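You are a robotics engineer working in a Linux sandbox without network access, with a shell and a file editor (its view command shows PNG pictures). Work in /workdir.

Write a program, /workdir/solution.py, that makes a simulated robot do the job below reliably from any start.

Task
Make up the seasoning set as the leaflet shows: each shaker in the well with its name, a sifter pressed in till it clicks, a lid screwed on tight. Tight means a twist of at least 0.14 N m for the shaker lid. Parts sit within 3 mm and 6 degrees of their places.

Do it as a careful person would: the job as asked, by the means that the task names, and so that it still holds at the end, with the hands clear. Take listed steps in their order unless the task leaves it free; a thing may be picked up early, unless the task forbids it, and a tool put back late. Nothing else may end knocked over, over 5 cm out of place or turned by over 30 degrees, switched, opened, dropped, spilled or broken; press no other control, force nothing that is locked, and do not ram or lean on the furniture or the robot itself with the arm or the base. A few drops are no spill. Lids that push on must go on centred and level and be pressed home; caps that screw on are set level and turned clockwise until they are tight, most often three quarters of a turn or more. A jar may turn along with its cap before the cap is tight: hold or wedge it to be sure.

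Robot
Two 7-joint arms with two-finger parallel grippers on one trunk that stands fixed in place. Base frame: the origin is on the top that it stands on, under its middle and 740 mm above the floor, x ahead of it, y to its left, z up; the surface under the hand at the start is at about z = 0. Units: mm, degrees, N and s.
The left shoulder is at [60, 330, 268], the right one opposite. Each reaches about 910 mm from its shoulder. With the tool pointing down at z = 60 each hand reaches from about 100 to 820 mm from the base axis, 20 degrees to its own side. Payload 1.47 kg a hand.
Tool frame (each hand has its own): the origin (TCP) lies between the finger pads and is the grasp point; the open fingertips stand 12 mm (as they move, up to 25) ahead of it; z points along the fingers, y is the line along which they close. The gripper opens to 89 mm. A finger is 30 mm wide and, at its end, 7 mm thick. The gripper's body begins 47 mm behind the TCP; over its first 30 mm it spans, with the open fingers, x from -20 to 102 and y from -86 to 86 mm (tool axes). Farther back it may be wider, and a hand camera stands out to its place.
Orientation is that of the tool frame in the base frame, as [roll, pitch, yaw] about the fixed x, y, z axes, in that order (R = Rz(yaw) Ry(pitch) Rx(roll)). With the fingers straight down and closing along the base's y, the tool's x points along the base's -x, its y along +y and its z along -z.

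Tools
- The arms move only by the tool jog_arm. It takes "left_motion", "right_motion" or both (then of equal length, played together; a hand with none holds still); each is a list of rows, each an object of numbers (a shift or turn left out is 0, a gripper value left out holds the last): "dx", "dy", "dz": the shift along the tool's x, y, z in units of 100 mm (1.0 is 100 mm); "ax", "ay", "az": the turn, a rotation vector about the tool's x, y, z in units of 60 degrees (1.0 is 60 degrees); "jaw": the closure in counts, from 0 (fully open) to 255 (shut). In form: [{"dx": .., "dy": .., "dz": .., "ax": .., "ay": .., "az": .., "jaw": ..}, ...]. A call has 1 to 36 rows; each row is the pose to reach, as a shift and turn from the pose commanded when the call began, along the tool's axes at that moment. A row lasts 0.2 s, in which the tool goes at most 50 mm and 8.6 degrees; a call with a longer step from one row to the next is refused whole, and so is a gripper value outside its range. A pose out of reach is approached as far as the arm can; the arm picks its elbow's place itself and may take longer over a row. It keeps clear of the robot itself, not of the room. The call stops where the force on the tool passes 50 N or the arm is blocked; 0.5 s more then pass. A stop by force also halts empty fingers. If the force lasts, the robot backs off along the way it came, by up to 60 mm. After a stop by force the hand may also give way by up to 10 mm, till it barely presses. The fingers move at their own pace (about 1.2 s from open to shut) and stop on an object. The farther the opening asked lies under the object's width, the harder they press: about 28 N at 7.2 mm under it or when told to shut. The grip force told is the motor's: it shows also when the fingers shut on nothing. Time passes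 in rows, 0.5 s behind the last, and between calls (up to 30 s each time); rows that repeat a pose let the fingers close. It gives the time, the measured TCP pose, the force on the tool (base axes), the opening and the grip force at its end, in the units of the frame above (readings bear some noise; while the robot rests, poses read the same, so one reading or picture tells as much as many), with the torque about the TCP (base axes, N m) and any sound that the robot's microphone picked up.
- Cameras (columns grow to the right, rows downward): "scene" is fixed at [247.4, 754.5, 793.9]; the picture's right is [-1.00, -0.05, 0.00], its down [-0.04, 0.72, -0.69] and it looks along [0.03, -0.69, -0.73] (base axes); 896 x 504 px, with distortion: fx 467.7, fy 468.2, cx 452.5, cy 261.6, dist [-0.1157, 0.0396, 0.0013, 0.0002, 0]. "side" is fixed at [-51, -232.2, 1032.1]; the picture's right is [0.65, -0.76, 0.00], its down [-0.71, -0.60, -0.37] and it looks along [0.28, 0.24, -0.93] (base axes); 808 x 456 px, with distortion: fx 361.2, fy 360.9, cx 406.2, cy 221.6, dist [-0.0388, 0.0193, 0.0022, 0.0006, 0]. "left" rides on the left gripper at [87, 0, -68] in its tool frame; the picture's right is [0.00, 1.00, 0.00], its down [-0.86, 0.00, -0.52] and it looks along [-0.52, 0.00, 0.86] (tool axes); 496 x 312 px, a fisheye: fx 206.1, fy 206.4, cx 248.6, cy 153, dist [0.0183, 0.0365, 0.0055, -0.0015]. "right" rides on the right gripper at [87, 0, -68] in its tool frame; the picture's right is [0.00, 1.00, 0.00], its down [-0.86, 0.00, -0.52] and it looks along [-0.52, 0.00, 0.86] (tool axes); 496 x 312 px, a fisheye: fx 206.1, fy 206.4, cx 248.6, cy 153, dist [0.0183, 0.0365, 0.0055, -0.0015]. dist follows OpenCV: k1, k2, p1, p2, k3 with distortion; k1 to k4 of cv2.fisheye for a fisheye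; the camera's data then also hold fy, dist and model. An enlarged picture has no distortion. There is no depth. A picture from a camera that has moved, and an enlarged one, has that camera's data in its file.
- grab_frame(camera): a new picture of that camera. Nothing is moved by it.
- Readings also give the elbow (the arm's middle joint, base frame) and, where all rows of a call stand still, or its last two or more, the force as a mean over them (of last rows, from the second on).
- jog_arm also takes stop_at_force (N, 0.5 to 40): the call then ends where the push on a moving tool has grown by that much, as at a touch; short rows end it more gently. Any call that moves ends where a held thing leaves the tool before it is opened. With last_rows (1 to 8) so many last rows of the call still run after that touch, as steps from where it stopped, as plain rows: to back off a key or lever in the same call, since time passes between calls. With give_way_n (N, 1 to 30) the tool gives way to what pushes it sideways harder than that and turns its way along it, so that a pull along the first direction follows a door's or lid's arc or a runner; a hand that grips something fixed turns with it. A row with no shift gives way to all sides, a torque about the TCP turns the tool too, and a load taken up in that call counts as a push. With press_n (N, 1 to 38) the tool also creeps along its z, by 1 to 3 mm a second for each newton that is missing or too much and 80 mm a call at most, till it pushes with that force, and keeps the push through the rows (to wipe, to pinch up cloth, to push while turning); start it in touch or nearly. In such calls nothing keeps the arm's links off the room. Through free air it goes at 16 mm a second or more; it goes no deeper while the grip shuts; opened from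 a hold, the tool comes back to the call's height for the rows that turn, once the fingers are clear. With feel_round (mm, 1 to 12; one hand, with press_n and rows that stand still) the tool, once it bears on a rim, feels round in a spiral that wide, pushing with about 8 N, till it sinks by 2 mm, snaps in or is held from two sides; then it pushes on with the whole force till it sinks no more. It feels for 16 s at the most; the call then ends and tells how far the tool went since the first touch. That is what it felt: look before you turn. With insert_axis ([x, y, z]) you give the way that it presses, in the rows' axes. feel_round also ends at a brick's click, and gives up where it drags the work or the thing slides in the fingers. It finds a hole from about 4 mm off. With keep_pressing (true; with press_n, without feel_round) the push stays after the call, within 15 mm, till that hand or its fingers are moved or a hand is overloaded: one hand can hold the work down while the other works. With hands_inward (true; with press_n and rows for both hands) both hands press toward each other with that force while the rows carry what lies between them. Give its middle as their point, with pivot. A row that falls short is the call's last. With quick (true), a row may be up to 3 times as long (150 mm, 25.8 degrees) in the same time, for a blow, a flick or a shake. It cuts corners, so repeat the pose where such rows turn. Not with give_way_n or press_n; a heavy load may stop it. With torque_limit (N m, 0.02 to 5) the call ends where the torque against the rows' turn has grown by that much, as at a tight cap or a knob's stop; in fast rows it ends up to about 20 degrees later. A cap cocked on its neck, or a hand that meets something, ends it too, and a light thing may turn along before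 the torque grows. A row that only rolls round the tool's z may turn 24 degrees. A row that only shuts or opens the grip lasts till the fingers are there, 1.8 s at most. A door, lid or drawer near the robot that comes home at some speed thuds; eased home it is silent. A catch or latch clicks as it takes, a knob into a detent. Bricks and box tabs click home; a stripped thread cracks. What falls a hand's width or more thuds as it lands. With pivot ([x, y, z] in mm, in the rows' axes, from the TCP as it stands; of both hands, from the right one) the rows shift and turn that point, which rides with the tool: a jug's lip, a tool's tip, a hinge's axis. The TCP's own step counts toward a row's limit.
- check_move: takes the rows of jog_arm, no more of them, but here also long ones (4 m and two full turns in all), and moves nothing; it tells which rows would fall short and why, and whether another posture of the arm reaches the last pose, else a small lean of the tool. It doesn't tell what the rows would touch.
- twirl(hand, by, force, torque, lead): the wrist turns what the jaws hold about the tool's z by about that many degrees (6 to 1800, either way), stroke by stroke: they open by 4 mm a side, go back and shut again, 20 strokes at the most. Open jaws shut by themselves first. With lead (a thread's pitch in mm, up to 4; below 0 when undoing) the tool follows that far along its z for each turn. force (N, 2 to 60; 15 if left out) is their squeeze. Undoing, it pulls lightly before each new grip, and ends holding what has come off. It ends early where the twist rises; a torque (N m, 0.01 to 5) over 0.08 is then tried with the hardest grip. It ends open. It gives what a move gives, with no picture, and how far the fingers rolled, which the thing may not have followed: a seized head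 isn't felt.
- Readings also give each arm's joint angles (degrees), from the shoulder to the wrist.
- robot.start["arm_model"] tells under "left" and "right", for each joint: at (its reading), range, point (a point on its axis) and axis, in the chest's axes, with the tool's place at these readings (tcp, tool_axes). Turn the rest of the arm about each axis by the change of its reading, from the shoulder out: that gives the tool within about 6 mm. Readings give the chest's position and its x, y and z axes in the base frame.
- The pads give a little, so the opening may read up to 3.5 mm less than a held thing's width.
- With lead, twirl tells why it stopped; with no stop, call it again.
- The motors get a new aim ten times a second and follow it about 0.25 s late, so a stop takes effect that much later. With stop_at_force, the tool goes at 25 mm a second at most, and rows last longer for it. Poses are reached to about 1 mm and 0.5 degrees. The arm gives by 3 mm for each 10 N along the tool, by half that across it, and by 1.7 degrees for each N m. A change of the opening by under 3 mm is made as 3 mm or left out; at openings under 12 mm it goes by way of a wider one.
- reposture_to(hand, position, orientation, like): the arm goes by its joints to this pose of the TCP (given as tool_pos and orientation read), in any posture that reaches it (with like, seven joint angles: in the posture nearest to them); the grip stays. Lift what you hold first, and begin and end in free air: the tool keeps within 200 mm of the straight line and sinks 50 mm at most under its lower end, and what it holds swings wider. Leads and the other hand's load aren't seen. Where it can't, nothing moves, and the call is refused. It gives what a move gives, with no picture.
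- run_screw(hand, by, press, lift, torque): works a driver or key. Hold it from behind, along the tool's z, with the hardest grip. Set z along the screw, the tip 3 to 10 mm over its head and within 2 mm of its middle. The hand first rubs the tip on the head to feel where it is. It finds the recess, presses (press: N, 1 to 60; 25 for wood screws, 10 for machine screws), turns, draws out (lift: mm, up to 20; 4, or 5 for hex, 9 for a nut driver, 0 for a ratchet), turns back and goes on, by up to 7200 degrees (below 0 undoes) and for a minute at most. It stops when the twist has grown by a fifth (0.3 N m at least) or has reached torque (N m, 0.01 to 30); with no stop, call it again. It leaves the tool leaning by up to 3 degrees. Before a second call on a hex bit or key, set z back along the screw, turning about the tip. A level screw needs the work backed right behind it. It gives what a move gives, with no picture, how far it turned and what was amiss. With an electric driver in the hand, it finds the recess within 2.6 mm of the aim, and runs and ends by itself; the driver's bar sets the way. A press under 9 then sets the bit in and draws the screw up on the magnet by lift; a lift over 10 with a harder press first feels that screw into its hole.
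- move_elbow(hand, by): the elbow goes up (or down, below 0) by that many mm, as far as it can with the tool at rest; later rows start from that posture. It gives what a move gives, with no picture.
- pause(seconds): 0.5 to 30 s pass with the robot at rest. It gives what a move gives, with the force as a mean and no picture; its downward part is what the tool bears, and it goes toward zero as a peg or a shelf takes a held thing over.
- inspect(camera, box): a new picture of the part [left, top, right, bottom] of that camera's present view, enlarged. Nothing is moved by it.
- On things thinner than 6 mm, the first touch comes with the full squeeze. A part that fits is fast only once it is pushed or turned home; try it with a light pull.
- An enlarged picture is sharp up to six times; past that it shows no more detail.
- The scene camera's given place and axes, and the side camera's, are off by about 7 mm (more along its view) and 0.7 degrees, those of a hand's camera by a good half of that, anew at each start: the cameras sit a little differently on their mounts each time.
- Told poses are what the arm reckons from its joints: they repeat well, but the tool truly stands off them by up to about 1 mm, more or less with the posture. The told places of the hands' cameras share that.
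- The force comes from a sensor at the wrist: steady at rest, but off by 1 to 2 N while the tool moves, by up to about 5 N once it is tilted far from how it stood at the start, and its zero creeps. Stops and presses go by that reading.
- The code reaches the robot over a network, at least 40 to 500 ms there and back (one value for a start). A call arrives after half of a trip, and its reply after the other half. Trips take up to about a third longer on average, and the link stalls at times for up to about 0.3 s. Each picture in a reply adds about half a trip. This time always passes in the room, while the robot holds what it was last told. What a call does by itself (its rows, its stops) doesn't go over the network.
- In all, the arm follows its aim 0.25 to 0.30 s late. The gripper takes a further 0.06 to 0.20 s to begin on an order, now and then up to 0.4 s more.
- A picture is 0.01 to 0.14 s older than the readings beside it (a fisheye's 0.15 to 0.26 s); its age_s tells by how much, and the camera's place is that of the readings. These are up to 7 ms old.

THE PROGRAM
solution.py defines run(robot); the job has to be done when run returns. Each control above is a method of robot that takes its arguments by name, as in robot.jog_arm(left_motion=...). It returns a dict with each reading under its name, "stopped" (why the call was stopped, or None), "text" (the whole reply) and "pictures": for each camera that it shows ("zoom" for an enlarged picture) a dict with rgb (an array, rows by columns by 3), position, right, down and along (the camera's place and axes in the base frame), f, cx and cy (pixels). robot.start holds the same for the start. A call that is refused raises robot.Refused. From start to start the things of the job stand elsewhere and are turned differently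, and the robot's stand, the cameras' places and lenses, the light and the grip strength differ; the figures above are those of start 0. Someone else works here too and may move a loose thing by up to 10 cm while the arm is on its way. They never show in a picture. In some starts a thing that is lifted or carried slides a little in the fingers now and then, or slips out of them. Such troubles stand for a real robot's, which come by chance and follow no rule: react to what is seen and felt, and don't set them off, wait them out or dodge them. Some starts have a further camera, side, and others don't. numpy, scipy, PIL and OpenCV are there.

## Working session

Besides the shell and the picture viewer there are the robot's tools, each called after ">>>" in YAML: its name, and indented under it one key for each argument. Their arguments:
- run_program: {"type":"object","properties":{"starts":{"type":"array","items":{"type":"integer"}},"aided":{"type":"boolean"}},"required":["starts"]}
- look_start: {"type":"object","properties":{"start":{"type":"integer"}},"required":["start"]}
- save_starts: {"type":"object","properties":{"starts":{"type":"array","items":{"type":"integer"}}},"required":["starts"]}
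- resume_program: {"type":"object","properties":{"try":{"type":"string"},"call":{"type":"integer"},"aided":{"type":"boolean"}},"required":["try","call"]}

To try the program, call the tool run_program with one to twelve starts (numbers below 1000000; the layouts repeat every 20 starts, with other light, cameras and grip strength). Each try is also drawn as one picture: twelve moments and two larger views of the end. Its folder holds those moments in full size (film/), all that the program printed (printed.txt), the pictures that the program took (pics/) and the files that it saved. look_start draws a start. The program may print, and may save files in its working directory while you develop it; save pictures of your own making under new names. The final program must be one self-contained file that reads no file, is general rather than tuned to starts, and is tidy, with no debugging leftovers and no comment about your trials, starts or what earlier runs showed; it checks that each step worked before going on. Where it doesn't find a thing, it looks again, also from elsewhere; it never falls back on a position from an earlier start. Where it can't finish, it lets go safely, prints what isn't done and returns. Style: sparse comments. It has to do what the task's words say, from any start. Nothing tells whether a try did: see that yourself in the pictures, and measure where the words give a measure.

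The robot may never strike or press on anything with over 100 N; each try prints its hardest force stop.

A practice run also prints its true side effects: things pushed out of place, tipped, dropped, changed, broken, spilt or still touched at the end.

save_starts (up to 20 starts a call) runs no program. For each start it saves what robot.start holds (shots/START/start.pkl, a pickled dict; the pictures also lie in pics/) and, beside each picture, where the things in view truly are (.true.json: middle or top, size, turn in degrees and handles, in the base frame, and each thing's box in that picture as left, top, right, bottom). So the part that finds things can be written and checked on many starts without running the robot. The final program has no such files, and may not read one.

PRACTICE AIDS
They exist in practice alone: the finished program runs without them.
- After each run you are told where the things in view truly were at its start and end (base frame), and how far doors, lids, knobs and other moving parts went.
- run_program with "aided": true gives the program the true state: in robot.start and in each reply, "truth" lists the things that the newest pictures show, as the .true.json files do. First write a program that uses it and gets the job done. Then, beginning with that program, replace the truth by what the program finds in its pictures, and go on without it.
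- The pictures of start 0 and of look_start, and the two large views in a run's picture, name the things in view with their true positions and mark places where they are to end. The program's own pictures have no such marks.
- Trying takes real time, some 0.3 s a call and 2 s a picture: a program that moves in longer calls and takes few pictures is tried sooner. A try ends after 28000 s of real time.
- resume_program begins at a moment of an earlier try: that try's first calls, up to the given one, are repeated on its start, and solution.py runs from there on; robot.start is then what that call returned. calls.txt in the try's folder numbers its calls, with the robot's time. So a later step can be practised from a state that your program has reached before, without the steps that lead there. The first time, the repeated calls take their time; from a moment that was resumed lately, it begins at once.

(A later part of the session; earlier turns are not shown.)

View /workdir/runs/052_start384/film.png

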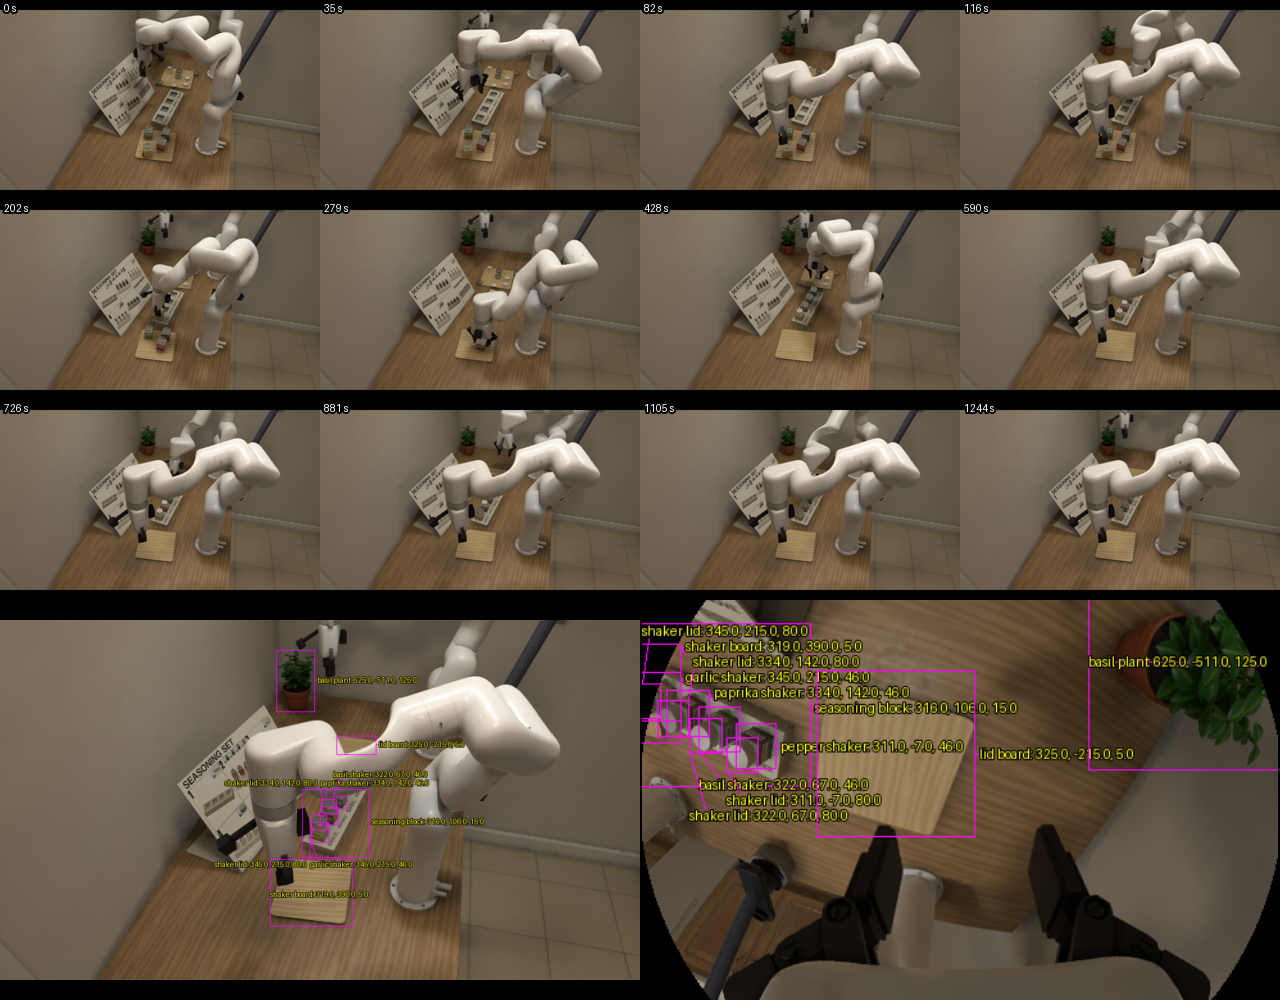

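```bash
cd /workdir; cmp solution.py runs/052_start391/solution.py && echo same; python3 -m pyflakes solution.py 2>&1 | head; grep -n -E "open\(|pickle|imread|imwrite|np\.load|np\.save|truth|sleep|os\.|sys\." solution.py; echo ---; grep -n "print(" solution.py; echo ---; grep -n "#" solution.py; echo ---; sed -n 1,75p solution.py; echo ...; sed -n 1854,1895p solution.py
```

```text
same
python3.13: No module named pyflakes
---
1436:                print('left out a viewpoint:', trouble)
1863:            print(trouble)
1889:                print(f'not done: the {spice} {kind}')
---
17:# Sizes in mm. A thing's frame has its origin in the middle and z along its axis.
28:SHAKER_WEIGHT = 1.5  # N
34:TRIES = 4  # with one grip
57:# ---------------------------------------------------------------- geometry
203:# ---------------------------------------------------------------- arms
320:        self.load = None  # the held thing, in the tool's frame
321:        self.gripped = 0.0  # the opening at which it was taken
322:        self.faults = 0  # tries that have failed with this grip
323:        self.trail = []  # the poses and postures by which it has come
527:# ---------------------------------------------------------------- pictures
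529:# Pictures are judged by three tints, from log colour: lightness, greyness (against wood) and greenness.
589:# ---------------------------------------------------------------- fitting things to pictures
591:# How the tints fall across a border, from its inner to its outer side; 1 is a clear border.
660:# Caps in the fingers lie in shadow and in front of anything; so does a sifter in its shaker.
793:    # Besides the mount and the block, each picture has a little slack: the arm stands off its told poses.
804:# ---------------------------------------------------------------- finding things
806:LIKELY = 0.45  # the score from which a part seen from afar is worth a look
1107:# ---------------------------------------------------------------- choosing poses
1112:# Where the pads meet a thing: its width there, height over its middle, offset along the tool's x, depth behind the fingertips.
1120:STROKE = 170  # how far the hand swings round as it tightens a lid
1121:ENTRY = {'shaker': 20.0, 'sifter': 7.0, 'lid': 16.0}  # how far over its seat a part first meets what takes it
1123:# The tilts at which a thing can lie, with how far off them and how high it may be let go, and the cost of going on from there.
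1219:            cost += squeeze(room, 2.5, 12) / 2 if room > 2.5 else 150 - 10 * room  # a graze is the last resort
1298:# ---------------------------------------------------------------- the job
1301:SEAT = {'shaker': NECK_TOP - 36, 'sifter': SIFTER_TOP - 5.5, 'lid': LID_TOP - 10}  # heights of the middle, when home
1302:PROUD = {'shaker': 3.5, 'sifter': 4.0, 'lid': 10.0}  # how far over its seat it may stand when it is let go
1305:# The survey: the camera's place and heading, with the hand high over everything.
1328:        self.loose, self.doubts = [], []  # parts that lie about, and what may be such a part
1331:        self.failures = []  # the tool's poses at which something came to nothing
1332:        self.snags = {spice: [] for spice in SPICES}  # the arm of each failed try at a well
1335:    # ---- what is where
1384:    # ---- moving and looking
1544:    # ---- taking and putting down
1690:    # ---- fitting the parts
1834:    # ---- the whole
---
"""Makes up the seasoning set: shakers into their wells, sifters pressed in, lids screwed on."""
import functools
import heapq
import itertools
import re
from collections import namedtuple

import cv2
import numpy as np
from scipy.spatial import cKDTree
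from scipy.spatial.transform import Rotation

UP = np.array([0.0, 0.0, 1.0])
FLIP = np.diag([1.0, -1.0, -1.0])
SPICES = ('garlic', 'paprika', 'basil', 'pepper')

# Sizes in mm. A thing's frame has its origin in the middle and z along its axis.
SIZE = {'shaker': (42, 42, 72), 'sifter': (34, 34, 11), 'lid': (42, 42, 20), 'neck': (34, 34, 0), 'block': (304, 96, 30),
        'leaflet': (420, 4, 297), 'lid board': (220, 220, 10), 'shaker board': (190, 190, 10)}
ROUND = ('sifter', 'lid', 'post')
WELL_X, WELL_Y, WELL_WIDTH, WELL_FLOOR = (-112.5, -37.5, 37.5, 112.5), 12.0, 44.0, 10.0
BOARD_TOP = 10.0
LEAFLET_LEAN = 27.0
NECK_WIDTH, NECK_HEIGHT, NECK_TOP = 34.0, 14.0, WELL_FLOOR + 72
SIFTER_TOP = NECK_TOP + 4
LID_TOP = NECK_TOP + 8
THREAD_PITCH, LID_TORQUE = 4.0, 0.25
SHAKER_WEIGHT = 1.5  # N

CAMERA_AT = np.array([87.0, 0.0, -68.0])
CAMERA_AXES = np.array([[0, 1, 0], [-0.8557, 0, -0.5175], [-0.5175, 0, 0.8557]])
OPEN, AJAR = 89.0, 54.0
CLEARANCE = 16.0
TRIES = 4  # with one grip


class Trouble(Exception):
    """A step did not work out."""


class Cornered(Trouble):
    """An arm has no free way to a pose."""


class Shifted(Trouble):
    """A held thing is no longer held as it was."""


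class Slipped(Shifted):
    """A held thing has left the fingers."""

    def __init__(self, part):
        super().__init__(f'the {part.name} has slipped out of the fingers')
        self.part = part


# ---------------------------------------------------------------- geometry

def rv(degrees):
    return Rotation.from_rotvec(degrees, degrees=True).as_matrix()


def rotvec(R):
    return Rotation.from_matrix(R).as_rotvec(degrees=True)


def ry(a):
    c, s = np.cos(a), np.sin(a)
    o = np.zeros_like(c)
    return np.stack([c, o, s, o, o + 1, o, -s, o, c], -1).reshape(np.shape(c) + (3, 3))


def rz(a):
    c, s = np.cos(a), np.sin(a)
    o = np.zeros_like(c)
...
            _, grasp, part = min(plans, key=lambda plan: plan[0])
            self.fetch(kind, part, grasp.arm if grasp and grasp.final else None)

    def attempt(self, step, *arguments):
        """Runs a step, takes note of what went wrong in it, and tells whether it worked."""
        try:
            step(*arguments)
            return True
        except FAULTS as trouble:
            print(trouble)
            self.setbacks += 1
            if isinstance(trouble, Slipped):
                part = trouble.part
                spice = self.seat_under(part, 20)
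                self.lose(part.p, *[self.on_seat(spice, part.kind)] if spice else ())
            return False

    def make_up(self):
        if not any(self.attempt(self.survey) for _ in range(3)):
            return
        for kind in KINDS:
            tries = 0
            while self.waiting(kind) and tries < 40:
                before = len(self.waiting(kind))
                self.attempt(self.advance, kind)
                tries = tries + 1 if len(self.waiting(kind)) == before else 0

    def finish(self):
        for arm in self.arms:
            for step in (self.put_down, self.let_go):
                if arm.load is not None:
                    self.attempt(step, arm)
            self.attempt(self.park, arm)
        for spice, stack in self.stacks.items():
            for kind in KINDS[len(stack):]:
                print(f'not done: the {spice} {kind}')


def run(robot):
    job = Job(robot)
    job.make_up()
    job.finish()
```

```bash
cd /workdir; grep -n '"""' solution.py | cut -c1-190; ls pics | head -80
```

```text
1:"""Makes up the seasoning set: shakers into their wells, sifters pressed in, lids screwed on."""
38:    """A step did not work out."""
42:    """An arm has no free way to a pose."""
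46:    """A held thing is no longer held as it was."""
50:    """A held thing has left the fingers."""
100:    """The rotation vector that takes the vertical to an axis."""
106:    """Fingers down, the camera's side toward heading; pitch swings the fingers to that side."""
116:    """Points on the faces of a box."""
136:        """Points on the thing's surface, or a margin outside it."""
151:        """Signed distance of points from the thing."""
158:        """Whether the thing's box lies between the eye and each point."""
175:    """How far the fingertips stand ahead of the TCP: the fingers swing on 55 mm links."""
197:    """The least distance of some points from a list of things."""
206:    """Closed-form kinematics of one arm, from the model that the robot tells."""
221:        """All postures (degrees) that reach a pose, with three points at the elbow and three more along the forearm."""
251:        """Postures for a pose and their costs: elbow and wrist bent, joints off their ends, links clear of wall, pole and shoulder."""
268:        """How hard it is for the arm to go through some poses that lie close together."""
280:        """How far the hand is rolled clockwise from having its camera outward."""
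284:        """The postures for a pose that can follow some others, their costs so far, and which one each follows best."""
297:        """The cheapest run of postures through some poses, and its cost.
299:        With square, it ends with the shoulder's bulges pointing sideways, out of the other arm's way."""
377:        """A straight move through free air."""
388:        """A slow straight move that ends at a touch; tells whether it did."""
392:        """Works off the last millimetre."""
413:        """Lifts the held cap a little; if a shaker's weight comes along, sets it down again and tells so."""
425:        """Poses from here to a goal: up, across at a height, down.
427:        The way across may ease in to a handy reach, do its turning early or late, and arc round the shoulder."""
451:        """Whether a route keeps its distance; near its ends it only has to come no closer than they are."""
464:        """Lifts the hand straight out of a tight spot, where a move by the joints could stray into something."""
472:        """Goes to a pose through free air, arriving in a posture that suits the poses to follow."""
504:        """Goes one step back along the way it came."""
512:        """An enlarged picture that takes in some points."""
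534:    """A hand camera's enlarged picture; its pose follows the arm's present estimate of the camera's mount."""
563:        """Pixels for each mm at a point."""
581:    """A picture's values at some pixels, smoothed over about sigma pixels; NaN outside it."""
597:    """A border from a to b on a face; room is how far its two sides keep their looks."""
604:    """A round border; with a slope it counts only on the side that is near the camera (or far, below 0)."""
610:    """The end of a round wall, as seen on that wall."""
676:    """For many poses, how well the pictures show borders where a thing would have them, give or take blur mm."""
699:    """Moves a thing to where it agrees best with the pictures; spread is in mm and degrees, along the axes."""
716:    """Where a thing's borders lie in a picture, within reach mm: points, pixels, directions across, and clearness."""
749:    """Robust least squares, with each unknown held near zero by its spread."""
762:    """Lays a thing's borders onto those in the pictures. Its match is the share of them that is found in place."""
781:    """Finds how a hand's camera sits on its mount from several pictures of the block; gives the block's place."""
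810:    """Turns for pairs of a tilt and the step between the directions to which a thing leans."""
815:    """The height of what lies under each place."""
824:    """For each turn and place, how high a thing's middle is when it lies there."""
831:    """The best poses, some way apart, out of all places and turns."""
849:    """The block, a board or the leaflet, somewhere between two corners."""
868:    """The places around which the pictures look least like plain wood."""
897:    """The dark print in a field on a thing, cut to its extent; None where the field is not in sight."""
928:    """The name that some print is clearly most like, or None."""
934:    """The name on the labels in sight."""
948:    """The number of the well for each spice."""
967:    """A sifter, turned so that its holes lie on those in the pictures."""
987:    """The sifters' faces in a picture: the pixels of each one's middle hole and of a mm along each of its axes."""
1005:    """Poses, one for each way up, of the sifters whose holes show."""
1026:    """A lid's two ends have the same outline, but its top is smooth and its inside fluted."""
1040:    """The likeliest lid or sifter at one of some places, whichever way up it lies."""
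1053:    """Likely poses of a lid that has fallen on a shaker's neck and hangs there."""
1071:    """A thing that nearly stands on one of its ends is made to."""
1082:    """Fits a thing whose height and tilt are known."""
1092:    """Where a thing sits between the fingers, in which it may have slid or swung; axes are the tool's."""
1134:    """Yields (cost, option) by rising cost; options come with a first cost, and more adds the rest when needed."""
1146:    """The cost of passing near something."""
1151:    """The tool's pose when it holds a thing that way."""
1161:    """Ways to let go of a held thing on the table, each with its cost."""
1180:    """The thing, once it has come to lie."""
1190:    """The ways to hold a thing: the cost of what has to follow, its pose in the tool's frame, and its width there."""
1208:    """Ways to take a thing, the best first; for each arm, around holds its obstacles and onward its cost at the well."""
1232:    """Ways to bring a held part to its seat, the best first: a pose beside the seat, one over it and one in it."""
1254:    """Poses from which the hand's camera looks at a thing; wish rates a heading."""
1273:    """Where and how the held thing can be put down for an arm to take it again: upright if the grip allows it."""
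1344:        """What is uppermost on a shaker in its well."""
1349:        """The tops of the shakers at whose foot a cap lies."""
1364:        """Leaves out the things in whose place something is known to be."""
1372:        """The spices that are ready for a part of this kind."""
1376:        """The spice whose free seat lies under a part, if any."""
1381:        """The spice in whose neck a part lies, if it is a sifter that only has to be pressed."""
1400:        """Goes to the first of some options that the arm gets to; neighbours are alike, so ever more are left out."""
1422:        """Two pictures of a thing from different sides; after a setback they are taken from new ones."""
1440:        """Learns how the hand's camera sits, from pictures of the block."""
1454:        """Finds the block and learns how the cameras sit; gives the pictures of each arm's side."""
1478:        """Shakers, or caps of both kinds, that are not yet known of; the likeliest first."""
1489:        """The arm that can look at a thing most freely."""
1497:        """Looks for a part round the place where it was lost, or else everywhere."""
1511:        """Finds a part's pose exactly, and reads a shaker's name."""
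1556:        """How much worse than the other each arm would do at putting a part in its place."""
1573:        """Has a close look at a part and takes it."""
1602:        """Takes a part and lifts it; a lid that has caught its thread is screwed on instead."""
1618:        """Closes the fingers across a gap between two shakers, on a cap that is or may be in it."""
1660:        """Sets the held part on a free place, from where it can be taken in a better way."""
1683:        """Lowers the held part till it touches something, and leaves it there."""
1693:        """Sees how the held part sits in the fingers."""
1702:        """Sees where a part has to go."""
1729:        """Lowers the held part into its well, or into or over its shaker's neck, and lets go of it."""
1761:        """Feels its way down with the held part, and tells whether that went in."""
1773:        """A part as it would lie loosely in its place."""
1778:        """Caps as they would stand on edge between two shakers."""
1788:        """Presses till the click. One that is seen in its neck and takes the hardest push in silence was home before."""
1807:        """Turns the lid tight. One that binds early or never does is taken off again."""
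1824:        """Turns a lid off its thread and keeps it in the fingers."""
1837:        """Does the next piece of work on the parts of one kind."""
1858:        """Runs a step, takes note of what went wrong in it, and tells whether it worked."""
a.png
b.png
m.png
m0.png
m1.png
m2.png
m3.png
m4.png
```

>>> run_program:
  starts: [392,393,394,395,396,397,398,399]

```text
start 392: the program ran to its end; ended at 1201 s after 738 calls; force stops 0; side effects: none; picture: runs/053_start392/film.png
truly, at the start (base frame, mm): seasoning block middle [319.0, 53.0, 15.0], turned -88.0 degrees; garlic shaker middle [383.0, 406.0, 46.0], turned 80.0 degrees; paprika shaker middle [472.0, 244.0, 29.0], turned 89.0 degrees; basil shaker middle [364.0, 330.0, 46.0], turned 82.0 degrees; pepper shaker middle [279.0, 252.0, 46.0], turned 123.0 degrees; sifter middle [253.0, -193.0, 16.0], turned 90.0 degrees; sifter middle [253.0, -265.0, 16.0], turned 90.0 degrees; sifter middle [346.0, -149.0, 12.0], turned -168.0 degrees; sifter middle [326.0, -362.0, 16.0], turned 1.0 degrees; shaker lid middle [188.0, -308.0, 10.0], turned -109.0 degrees; shaker lid middle [414.0, -334.0, 20.0], turned 45.0 degrees; shaker lid middle [419.0, -237.0, 20.0], turned 54.0 degrees; shaker lid middle [334.0, -295.0, 20.0], turned -152.0 degrees; seasoning set leaflet middle [582.0, 44.0, 133.0], turned -95.0 degrees; lid board middle [325.0, -265.0, 5.0], turned -90.0 degrees; shaker board middle [320.0, 330.0, 5.0], turned -90.0 degrees
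truly, at the end (base frame, mm): seasoning block middle [319.0, 53.0, 15.0], turned -88.0 degrees; garlic shaker middle [326.0, 166.0, 46.0], turned -177.0 degrees; paprika shaker middle [329.0, 91.0, 46.0], turned -88.0 degrees; basil shaker middle [332.0, 17.0, 46.0], turned 4.0 degrees; pepper shaker middle [336.0, -59.0, 46.0], turned -179.0 degrees; sifter middle [326.0, 166.0, 81.0], turned -177.0 degrees; sifter middle [332.0, 17.0, 81.0], turned 95.0 degrees; sifter middle [336.0, -59.0, 81.0], turned -74.0 degrees; sifter middle [329.0, 91.0, 81.0], turned -58.0 degrees; shaker lid middle [336.0, -59.0, 80.0], turned -132.0 degrees; shaker lid middle [332.0, 17.0, 80.0], turned 28.0 degrees; shaker lid middle [329.0, 91.0, 80.0], turned 15.0 degrees; shaker lid middle [326.0, 166.0, 80.0], turned -176.0 degrees; lid board middle [325.0, -265.0, 5.0], turned -90.0 degrees; shaker board middle [320.0, 330.0, 5.0], turned -90.0 degrees; basil plant middle [625.0, -561.0, 125.0], turned -90.0 degrees
the lid has been moved
the lid is not where it was thought to be
the right arm fell short

start 393: the program ran to its end; ended at 1604 s after 826 calls; force stops 0; side effects: none; picture: runs/053_start393/film.png
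truly, at the start (base frame, mm): seasoning block middle [259.0, 155.0, 15.0], turned -93.0 degrees; garlic shaker middle [417.0, 511.0, 21.0], turned 93.0 degrees; paprika shaker middle [203.0, 575.0, 21.0], turned 0.0 degrees; basil shaker middle [299.0, 354.0, 46.0], turned 113.0 degrees; pepper shaker middle [259.0, 464.0, 46.0], turned -101.0 degrees; sifter middle [80.0, 10.0, 6.0], turned -82.0 degrees; sifter middle [203.0, -165.0, 16.0], turned 90.0 degrees; sifter middle [292.0, -78.0, 16.0], turned -77.0 degrees; sifter middle [285.0, -142.0, 16.0], turned -134.0 degrees; shaker lid middle [169.0, -241.0, 20.0], turned -156.0 degrees; shaker lid middle [271.0, -254.0, 20.0], turned 161.0 degrees; shaker lid middle [378.0, -80.0, 20.0], turned 80.0 degrees; shaker lid middle [362.0, -214.0, 20.0], turned 100.0 degrees; seasoning set leaflet middle [513.0, 228.0, 133.0], turned -83.0 degrees; lid board middle [275.0, -165.0, 5.0], turned -90.0 degrees; shaker board middle [270.0, 430.0, 5.0], turned -90.0 degrees
truly, at the end (base frame, mm): seasoning block middle [259.0, 155.0, 15.0], turned -93.0 degrees; garlic shaker middle [278.0, 267.0, 46.0], turned 88.0 degrees; paprika shaker middle [273.0, 192.0, 46.0], turned -1.0 degrees; basil shaker middle [269.0, 117.0, 46.0], turned 87.0 degrees; pepper shaker middle [264.0, 42.0, 46.0], turned 88.0 degrees; sifter middle [264.0, 42.0, 81.0], turned 147.0 degrees; sifter middle [273.0, 192.0, 81.0], turned -121.0 degrees; sifter middle [278.0, 267.0, 81.0], turned 179.0 degrees; sifter middle [269.0, 117.0, 81.0], turned -138.0 degrees; shaker lid middle [264.0, 42.0, 80.0], turned -137.0 degrees; shaker lid middle [269.0, 117.0, 80.0], turned 29.0 degrees; shaker lid middle [278.0, 267.0, 80.0], turned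 59.0 degrees; shaker lid middle [273.0, 192.0, 80.0], turned 88.0 degrees; basil plant middle [575.0, -461.0, 125.0], turned -90.0 degrees; shaker board middle [269.0, 430.0, 5.0], turned -90.0 degrees; lid board middle [275.0, -165.0, 5.0], turned -90.0 degrees
the basil did not go in
the garlic has slipped out of the fingers
the garlic did not go in
the garlic did not go in

start 394: the program ran to its end; ended at 1069 s after 659 calls; force stops 0; side effects: none; picture: runs/053_start394/film.png
truly, at the start (base frame, mm): seasoning block middle [312.0, 105.0, 15.0], turned -84.0 degrees; garlic shaker middle [388.0, 464.0, 46.0], turned -91.0 degrees; paprika shaker middle [281.0, 423.0, 46.0], turned 113.0 degrees; basil shaker middle [424.0, 389.0, 43.0], turned -44.0 degrees; pepper shaker middle [268.0, 358.0, 46.0], turned -92.0 degrees; sifter middle [253.0, -143.0, 16.0], turned 90.0 degrees; sifter middle [253.0, -215.0, 16.0], turned 90.0 degrees; sifter middle [367.0, -212.0, 16.0], turned -143.0 degrees; sifter middle [289.0, -288.0, 16.0], turned -93.0 degrees; shaker lid middle [228.0, -294.0, 20.0], turned 30.0 degrees; shaker lid middle [434.0, -209.0, 20.0], turned -61.0 degrees; shaker lid middle [313.0, -119.0, 20.0], turned 96.0 degrees; shaker lid middle [420.0, -330.0, 17.0], turned -146.0 degrees; seasoning set leaflet middle [564.0, 96.0, 133.0], turned -89.0 degrees; lid board middle [325.0, -215.0, 5.0], turned -90.0 degrees; shaker board middle [313.0, 405.0, 5.0], turned -88.0 degrees
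truly, at the end (base frame, mm): seasoning block middle [312.0, 105.0, 15.0], turned -84.0 degrees; garlic shaker middle [312.0, 217.0, 46.0], turned 97.0 degrees; paprika shaker middle [320.0, 143.0, 46.0], turned 8.0 degrees; basil shaker middle [328.0, 68.0, 46.0], turned -84.0 degrees; pepper shaker middle [336.0, -6.0, 46.0], turned 96.0 degrees; sifter middle [312.0, 217.0, 81.0], turned -143.0 degrees; sifter middle [320.0, 143.0, 81.0], turned -111.0 degrees; sifter middle [328.0, 68.0, 81.0], turned 36.0 degrees; sifter middle [336.0, -6.0, 81.0], turned -53.0 degrees; shaker lid middle [328.0, 68.0, 80.0], turned 154.0 degrees; shaker lid middle [320.0, 143.0, 80.0], turned 174.0 degrees; shaker lid middle [312.0, 217.0, 80.0], turned -71.0 degrees; shaker lid middle [336.0, -6.0, 80.0], turned -51.0 degrees; lid board middle [325.0, -215.0, 5.0], turned -90.0 degrees; shaker board middle [313.0, 405.0, 5.0], turned -88.0 degrees; basil plant middle [625.0, -511.0, 125.0], turned -90.0 degrees
a shaker's label is not readable

start 395: the program ran to its end; ended at 1240 s after 720 calls; force stops 0; side effects: none; picture: runs/053_start395/film.png
truly, at the start (base frame, mm): seasoning block middle [305.0, 90.0, 15.0], turned -90.0 degrees; garlic shaker middle [429.0, 268.0, 21.0], turned -55.0 degrees; paprika shaker middle [254.0, 418.0, 46.0], turned -115.0 degrees; basil shaker middle [317.0, 333.0, 46.0], turned 79.0 degrees; pepper shaker middle [249.0, 528.0, 21.0], turned 97.0 degrees; sifter middle [253.0, -143.0, 16.0], turned 90.0 degrees; sifter middle [265.0, -249.0, 16.0], turned 94.0 degrees; sifter middle [306.0, -171.0, 16.0], turned 180.0 degrees; sifter middle [428.0, -302.0, 16.0], turned -18.0 degrees; shaker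 lid middle [199.0, -311.0, 15.0], turned 53.0 degrees; shaker lid middle [325.0, -319.0, 20.0], turned 147.0 degrees; shaker lid middle [403.0, -96.0, 17.0], turned 24.0 degrees; shaker lid middle [444.0, -191.0, 17.0], turned 67.0 degrees; seasoning set leaflet middle [582.0, 120.0, 133.0], turned -91.0 degrees; lid board middle [325.0, -215.0, 5.0], turned -90.0 degrees; shaker board middle [305.0, 394.0, 5.0], turned -81.0 degrees
truly, at the end (base frame, mm): seasoning block middle [305.0, 90.0, 15.0], turned -90.0 degrees; garlic shaker middle [317.0, 203.0, 46.0], turned -179.0 degrees; paprika shaker middle [317.0, 127.0, 46.0], turned 0.0 degrees; basil shaker middle [317.0, 53.0, 46.0], turned 1.0 degrees; pepper shaker middle [317.0, -22.0, 46.0], turned -89.0 degrees; sifter middle [317.0, 203.0, 81.0], turned -89.0 degrees; sifter middle [317.0, -22.0, 81.0], turned 121.0 degrees; sifter middle [317.0, 53.0, 81.0], turned -119.0 degrees; sifter middle [317.0, 127.0, 81.0], turned -76.0 degrees; shaker lid middle [317.0, -22.0, 80.0], turned -26.0 degrees; shaker lid middle [317.0, 53.0, 80.0], turned -170.0 degrees; shaker lid middle [317.0, 203.0, 80.0], turned 108.0 degrees; shaker lid middle [317.0, 127.0, 80.0], turned 61.0 degrees; lid board middle [325.0, -215.0, 5.0], turned -90.0 degrees; shaker board middle [305.0, 394.0, 5.0], turned -81.0 degrees; basil plant middle [625.0, -511.0, 125.0], turned -90.0 degrees

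start 396: the program ran to its end; ended at 1103 s after 672 calls; force stops 0; side effects: none; picture: runs/053_start396/film.png
truly, at the start (base frame, mm): seasoning block middle [314.0, 195.0, 15.0], turned -88.0 degrees; garlic shaker middle [410.0, 399.0, 46.0], turned -35.0 degrees; paprika shaker middle [254.0, 547.0, 46.0], turned -57.0 degrees; basil shaker middle [339.0, 449.0, 46.0], turned -114.0 degrees; pepper shaker middle [274.0, 434.0, 46.0], turned -94.0 degrees; sifter middle [253.0, -43.0, 16.0], turned 90.0 degrees; sifter middle [253.0, -115.0, 16.0], turned 90.0 degrees; sifter middle [391.0, -172.0, 16.0], turned -173.0 degrees; sifter middle [325.0, -115.0, 16.0], turned 90.0 degrees; shaker lid middle [205.0, -194.0, 17.0], turned -177.0 degrees; shaker lid middle [281.0, -171.0, 20.0], turned 14.0 degrees; shaker lid middle [390.0, -16.0, 20.0], turned 24.0 degrees; shaker lid middle [322.0, -31.0, 20.0], turned 87.0 degrees; seasoning set leaflet middle [574.0, 273.0, 133.0], turned -90.0 degrees; shaker board middle [320.0, 480.0, 5.0], turned -90.0 degrees; lid board middle [325.0, -115.0, 5.0], turned -90.0 degrees
truly, at the end (base frame, mm): seasoning block middle [314.0, 195.0, 15.0], turned -88.0 degrees; garlic shaker middle [322.0, 308.0, 46.0], turned -179.0 degrees; paprika shaker middle [324.0, 232.0, 46.0], turned 94.0 degrees; basil shaker middle [327.0, 157.0, 46.0], turned -88.0 degrees; pepper shaker middle [331.0, 83.0, 46.0], turned 92.0 degrees; sifter middle [327.0, 157.0, 81.0], turned 62.0 degrees; sifter middle [322.0, 308.0, 81.0], turned -178.0 degrees; sifter middle [331.0, 83.0, 81.0], turned -89.0 degrees; sifter middle [324.0, 232.0, 81.0], turned 49.0 degrees; shaker lid middle [331.0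, 83.0, 80.0], turned -89.0 degrees; shaker lid middle [327.0, 157.0, 80.0], turned -30.0 degrees; shaker lid middle [322.0, 308.0, 80.0], turned -17.0 degrees; shaker lid middle [324.0, 232.0, 80.0], turned -80.0 degrees; shaker board middle [320.0, 480.0, 5.0], turned -90.0 degrees; basil plant middle [625.0, -411.0, 125.0], turned -90.0 degrees; lid board middle [325.0, -115.0, 5.0], turned -90.0 degrees
the pepper did not go in
the sifter did not go in
the lid is not where it was thought to be

start 397: the program ran to its end; ended at 1216 s after 738 calls; force stops 0; side effects: none; picture: runs/053_start397/film.png
truly, at the start (base frame, mm): seasoning block middle [255.0, 190.0, 15.0], turned -90.0 degrees; garlic shaker middle [394.0, 486.0, 37.0], turned 79.0 degrees; paprika shaker middle [218.0, 475.0, 46.0], turned 71.0 degrees; basil shaker middle [345.0, 337.0, 21.0], turned -175.0 degrees; pepper shaker middle [221.0, 400.0, 46.0], turned -18.0 degrees; sifter middle [203.0, -43.0, 16.0], turned 90.0 degrees; sifter middle [112.0, -189.0, 6.0], turned 166.0 degrees; sifter middle [282.0, -8.0, 16.0], turned -50.0 degrees; sifter middle [254.0, -140.0, 16.0], turned -74.0 degrees; shaker lid middle [187.0, -177.0, 20.0], turned 147.0 degrees; shaker lid middle [311.0, -197.0, 20.0], turned 88.0 degrees; shaker lid middle [373.0, -44.0, 20.0], turned -35.0 degrees; shaker lid middle [376.0, -143.0, 20.0], turned 106.0 degrees; seasoning set leaflet middle [511.0, 276.0, 133.0], turned -89.0 degrees; lid board middle [275.0, -115.0, 5.0], turned -90.0 degrees; shaker board middle [258.0, 479.0, 5.0], turned -83.0 degrees
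truly, at the end (base frame, mm): seasoning block middle [255.0, 190.0, 15.0], turned -90.0 degrees; garlic shaker middle [267.0, 302.0, 46.0], turned -179.0 degrees; paprika shaker middle [267.0, 228.0, 46.0], turned 179.0 degrees; basil shaker middle [267.0, 153.0, 46.0], turned 91.0 degrees; pepper shaker middle [267.0, 78.0, 46.0], turned -90.0 degrees; sifter middle [267.0, 228.0, 81.0], turned -75.0 degrees; sifter middle [267.0, 78.0, 81.0], turned -16.0 degrees; sifter middle [267.0, 302.0, 81.0], turned -119.0 degrees; sifter middle [267.0, 153.0, 81.0], turned 76.0 degrees; shaker lid middle [267.0, 153.0, 80.0], turned 38.0 degrees; shaker lid middle [267.0, 78.0, 80.0], turned 127.0 degrees; shaker lid middle [267.0, 302.0, 80.0], turned -9.0 degrees; shaker lid middle [267.0, 228.0, 80.0], turned -95.0 degrees; basil plant middle [575.0, -411.0, 125.0], turned -90.0 degrees; shaker board middle [258.0, 479.0, 5.0], turned -83.0 degrees; lid board middle [275.0, -115.0, 5.0], turned -90.0 degrees

start 398: the program ran to its end; ended at 1181 s after 710 calls; force stops 0; side effects: none; picture: runs/053_start398/film.png
truly, at the start (base frame, mm): seasoning block middle [305.0, 90.0, 15.0], turned -90.0 degrees; garlic shaker middle [349.0, 449.0, 46.0], turned 74.0 degrees; paprika shaker middle [255.0, 461.0, 46.0], turned -89.0 degrees; basil shaker middle [375.0, 304.0, 46.0], turned 30.0 degrees; pepper shaker middle [287.0, 300.0, 46.0], turned 123.0 degrees; sifter middle [253.0, -143.0, 16.0], turned 90.0 degrees; sifter middle [179.0, -295.0, 6.0], turned -90.0 degrees; sifter middle [332.0, -114.0, 16.0], turned -177.0 degrees; sifter middle [342.0, -210.0, 16.0], turned 165.0 degrees; shaker lid middle [253.0, -287.0,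 20.0], turned 90.0 degrees; shaker lid middle [357.0, -303.0, 20.0], turned -9.0 degrees; shaker lid middle [395.0, -109.0, 20.0], turned -23.0 degrees; shaker lid middle [397.0, -215.0, 20.0], turned 90.0 degrees; seasoning set leaflet middle [575.0, 171.0, 133.0], turned -78.0 degrees; lid board middle [325.0, -215.0, 5.0], turned -90.0 degrees; shaker board middle [320.0, 380.0, 5.0], turned -90.0 degrees
truly, at the end (base frame, mm): seasoning block middle [305.0, 90.0, 15.0], turned -90.0 degrees; garlic shaker middle [316.0, 203.0, 46.0], turned 0.0 degrees; paprika shaker middle [317.0, 128.0, 46.0], turned 90.0 degrees; basil shaker middle [317.0, 53.0, 46.0], turned 1.0 degrees; pepper shaker middle [317.0, -22.0, 46.0], turned -90.0 degrees; sifter middle [317.0, 128.0, 81.0], turned -120.0 degrees; sifter middle [317.0, -22.0, 81.0], turned 61.0 degrees; sifter middle [316.0, 203.0, 81.0], turned -134.0 degrees; sifter middle [317.0, 53.0, 81.0], turned -29.0 degrees; shaker lid middle [317.0, 53.0, 80.0], turned -80.0 degrees; shaker lid middle [317.0, 128.0, 80.0], turned 67.0 degrees; shaker lid middle [317.0, -22.0, 80.0], turned 101.0 degrees; shaker lid middle [316.0, 203.0, 80.0], turned 79.0 degrees; lid board middle [325.0, -215.0, 5.0], turned -90.0 degrees; shaker board middle [320.0, 380.0, 5.0], turned -90.0 degrees; basil plant middle [625.0, -511.0, 125.0], turned -90.0 degrees

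start 399: the program ran to its end; ended at 1470 s after 822 calls; force stops 0; side effects: none; picture: runs/053_start399/film.png
truly, at the start (base frame, mm): seasoning block middle [202.0, 204.0, 15.0], turned -101.0 degrees; garlic shaker middle [357.0, 506.0, 21.0], turned 162.0 degrees; paprika shaker middle [227.0, 555.0, 46.0], turned -102.0 degrees; basil shaker middle [262.0, 456.0, 46.0], turned -88.0 degrees; pepper shaker middle [167.0, 501.0, 46.0], turned 94.0 degrees; sifter middle [153.0, -43.0, 16.0], turned 90.0 degrees; sifter middle [153.0, -115.0, 16.0], turned 90.0 degrees; sifter middle [266.0, 1.0, 12.0], turned -147.0 degrees; sifter middle [242.0, -89.0, 16.0], turned 59.0 degrees; shaker lid middle [75.0, -215.0, 10.0], turned -138.0 degrees; shaker lid middle [185.0, -194.0, 20.0], turned 103.0 degrees; shaker lid middle [314.0, -107.0, 20.0], turned -155.0 degrees; shaker lid middle [333.0, -190.0, 20.0], turned -1.0 degrees; shaker board middle [220.0, 480.0, 5.0], turned -90.0 degrees; seasoning set leaflet middle [482.0, 212.0, 133.0], turned -89.0 degrees; lid board middle [225.0, -115.0, 5.0], turned -90.0 degrees
truly, at the end (base frame, mm): seasoning block middle [202.0, 204.0, 15.0], turned -101.0 degrees; garlic shaker middle [235.0, 312.0, 46.0], turned 168.0 degrees; paprika shaker middle [221.0, 239.0, 46.0], turned -101.0 degrees; basil shaker middle [207.0, 165.0, 46.0], turned 79.0 degrees; pepper shaker middle [193.0, 91.0, 46.0], turned 169.0 degrees; sifter middle [235.0, 312.0, 81.0], turned 153.0 degrees; sifter middle [221.0, 239.0, 81.0], turned -146.0 degrees; sifter middle [193.0, 91.0, 81.0], turned 79.0 degrees; sifter middle [207.0, 165.0, 81.0], turned 20.0 degrees; shaker lid middle [193.0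, 91.0, 80.0], turned -98.0 degrees; shaker lid middle [207.0, 165.0, 80.0], turned -4.0 degrees; shaker lid middle [235.0, 312.0, 80.0], turned -94.0 degrees; shaker lid middle [221.0, 239.0, 80.0], turned -150.0 degrees; basil plant middle [525.0, -411.0, 125.0], turned -90.0 degrees; shaker board middle [220.0, 480.0, 5.0], turned -90.0 degrees; lid board middle [225.0, -115.0, 5.0], turned -90.0 degrees
the garlic has been moved
the shaker is not where it was thought to be
the sifter did not go in
```

View /workdir/runs/053_start393/film.png

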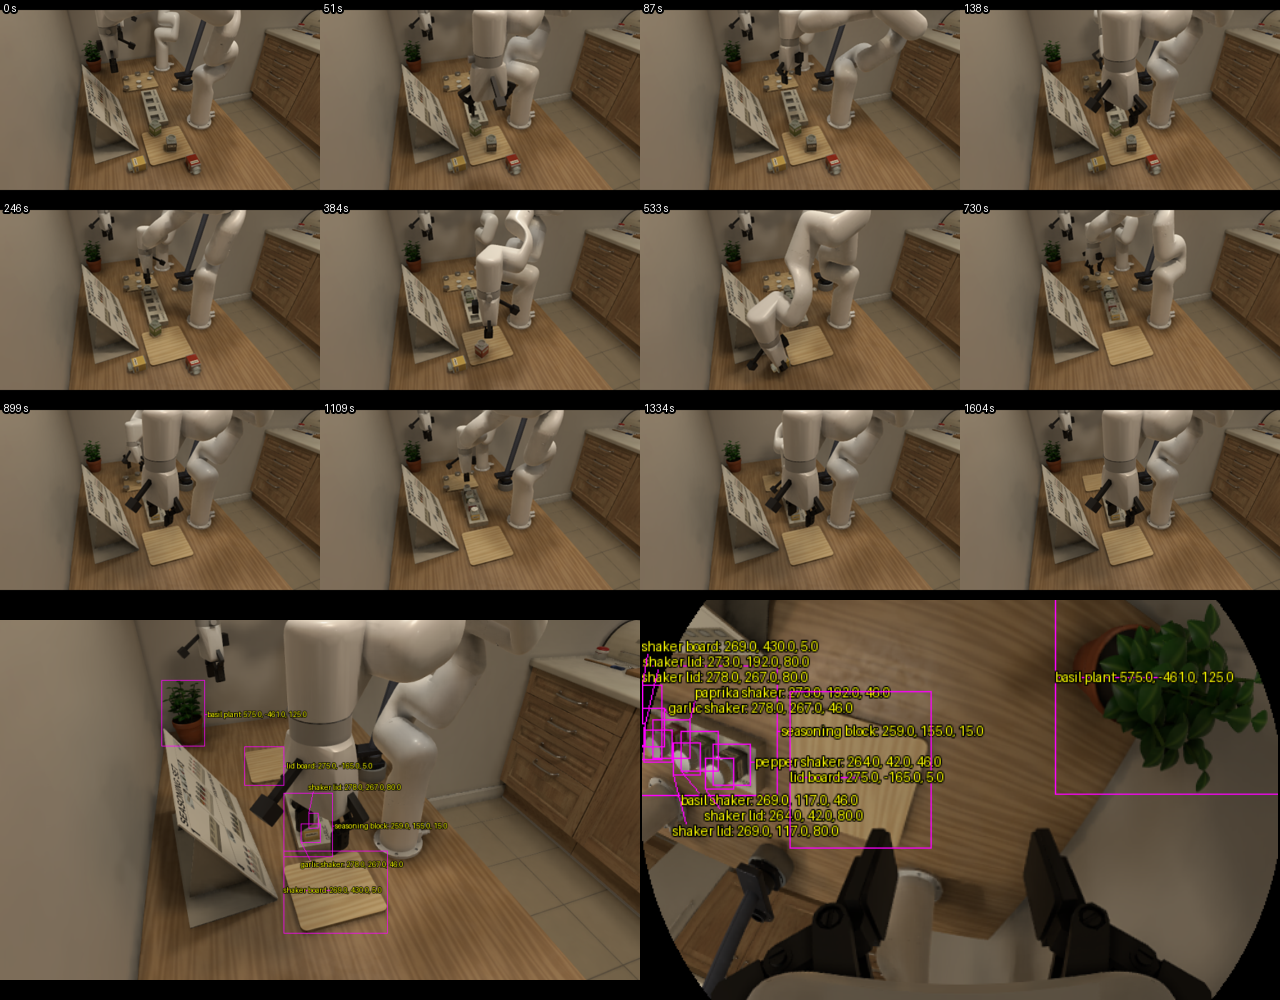

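```bash
cd /workdir; cmp solution.py runs/053_start399/solution.py && echo same; cd runs; for k in "slipped" "did not go in" "did not get round" "not done" "did not come tight"; do echo "$k: $(grep -l "$k" 052_start3*/printed.txt 053_start3*/printed.txt | sed 's/.*start\([0-9]*\).*/\1/' | tr '\n' ' ')"; done
```

```text
same
slipped: 384 393 
did not go in: 382 388 389 390 391 393 396 399 
did not get round: 384 386 387 
not done: 
did not come tight: 
```

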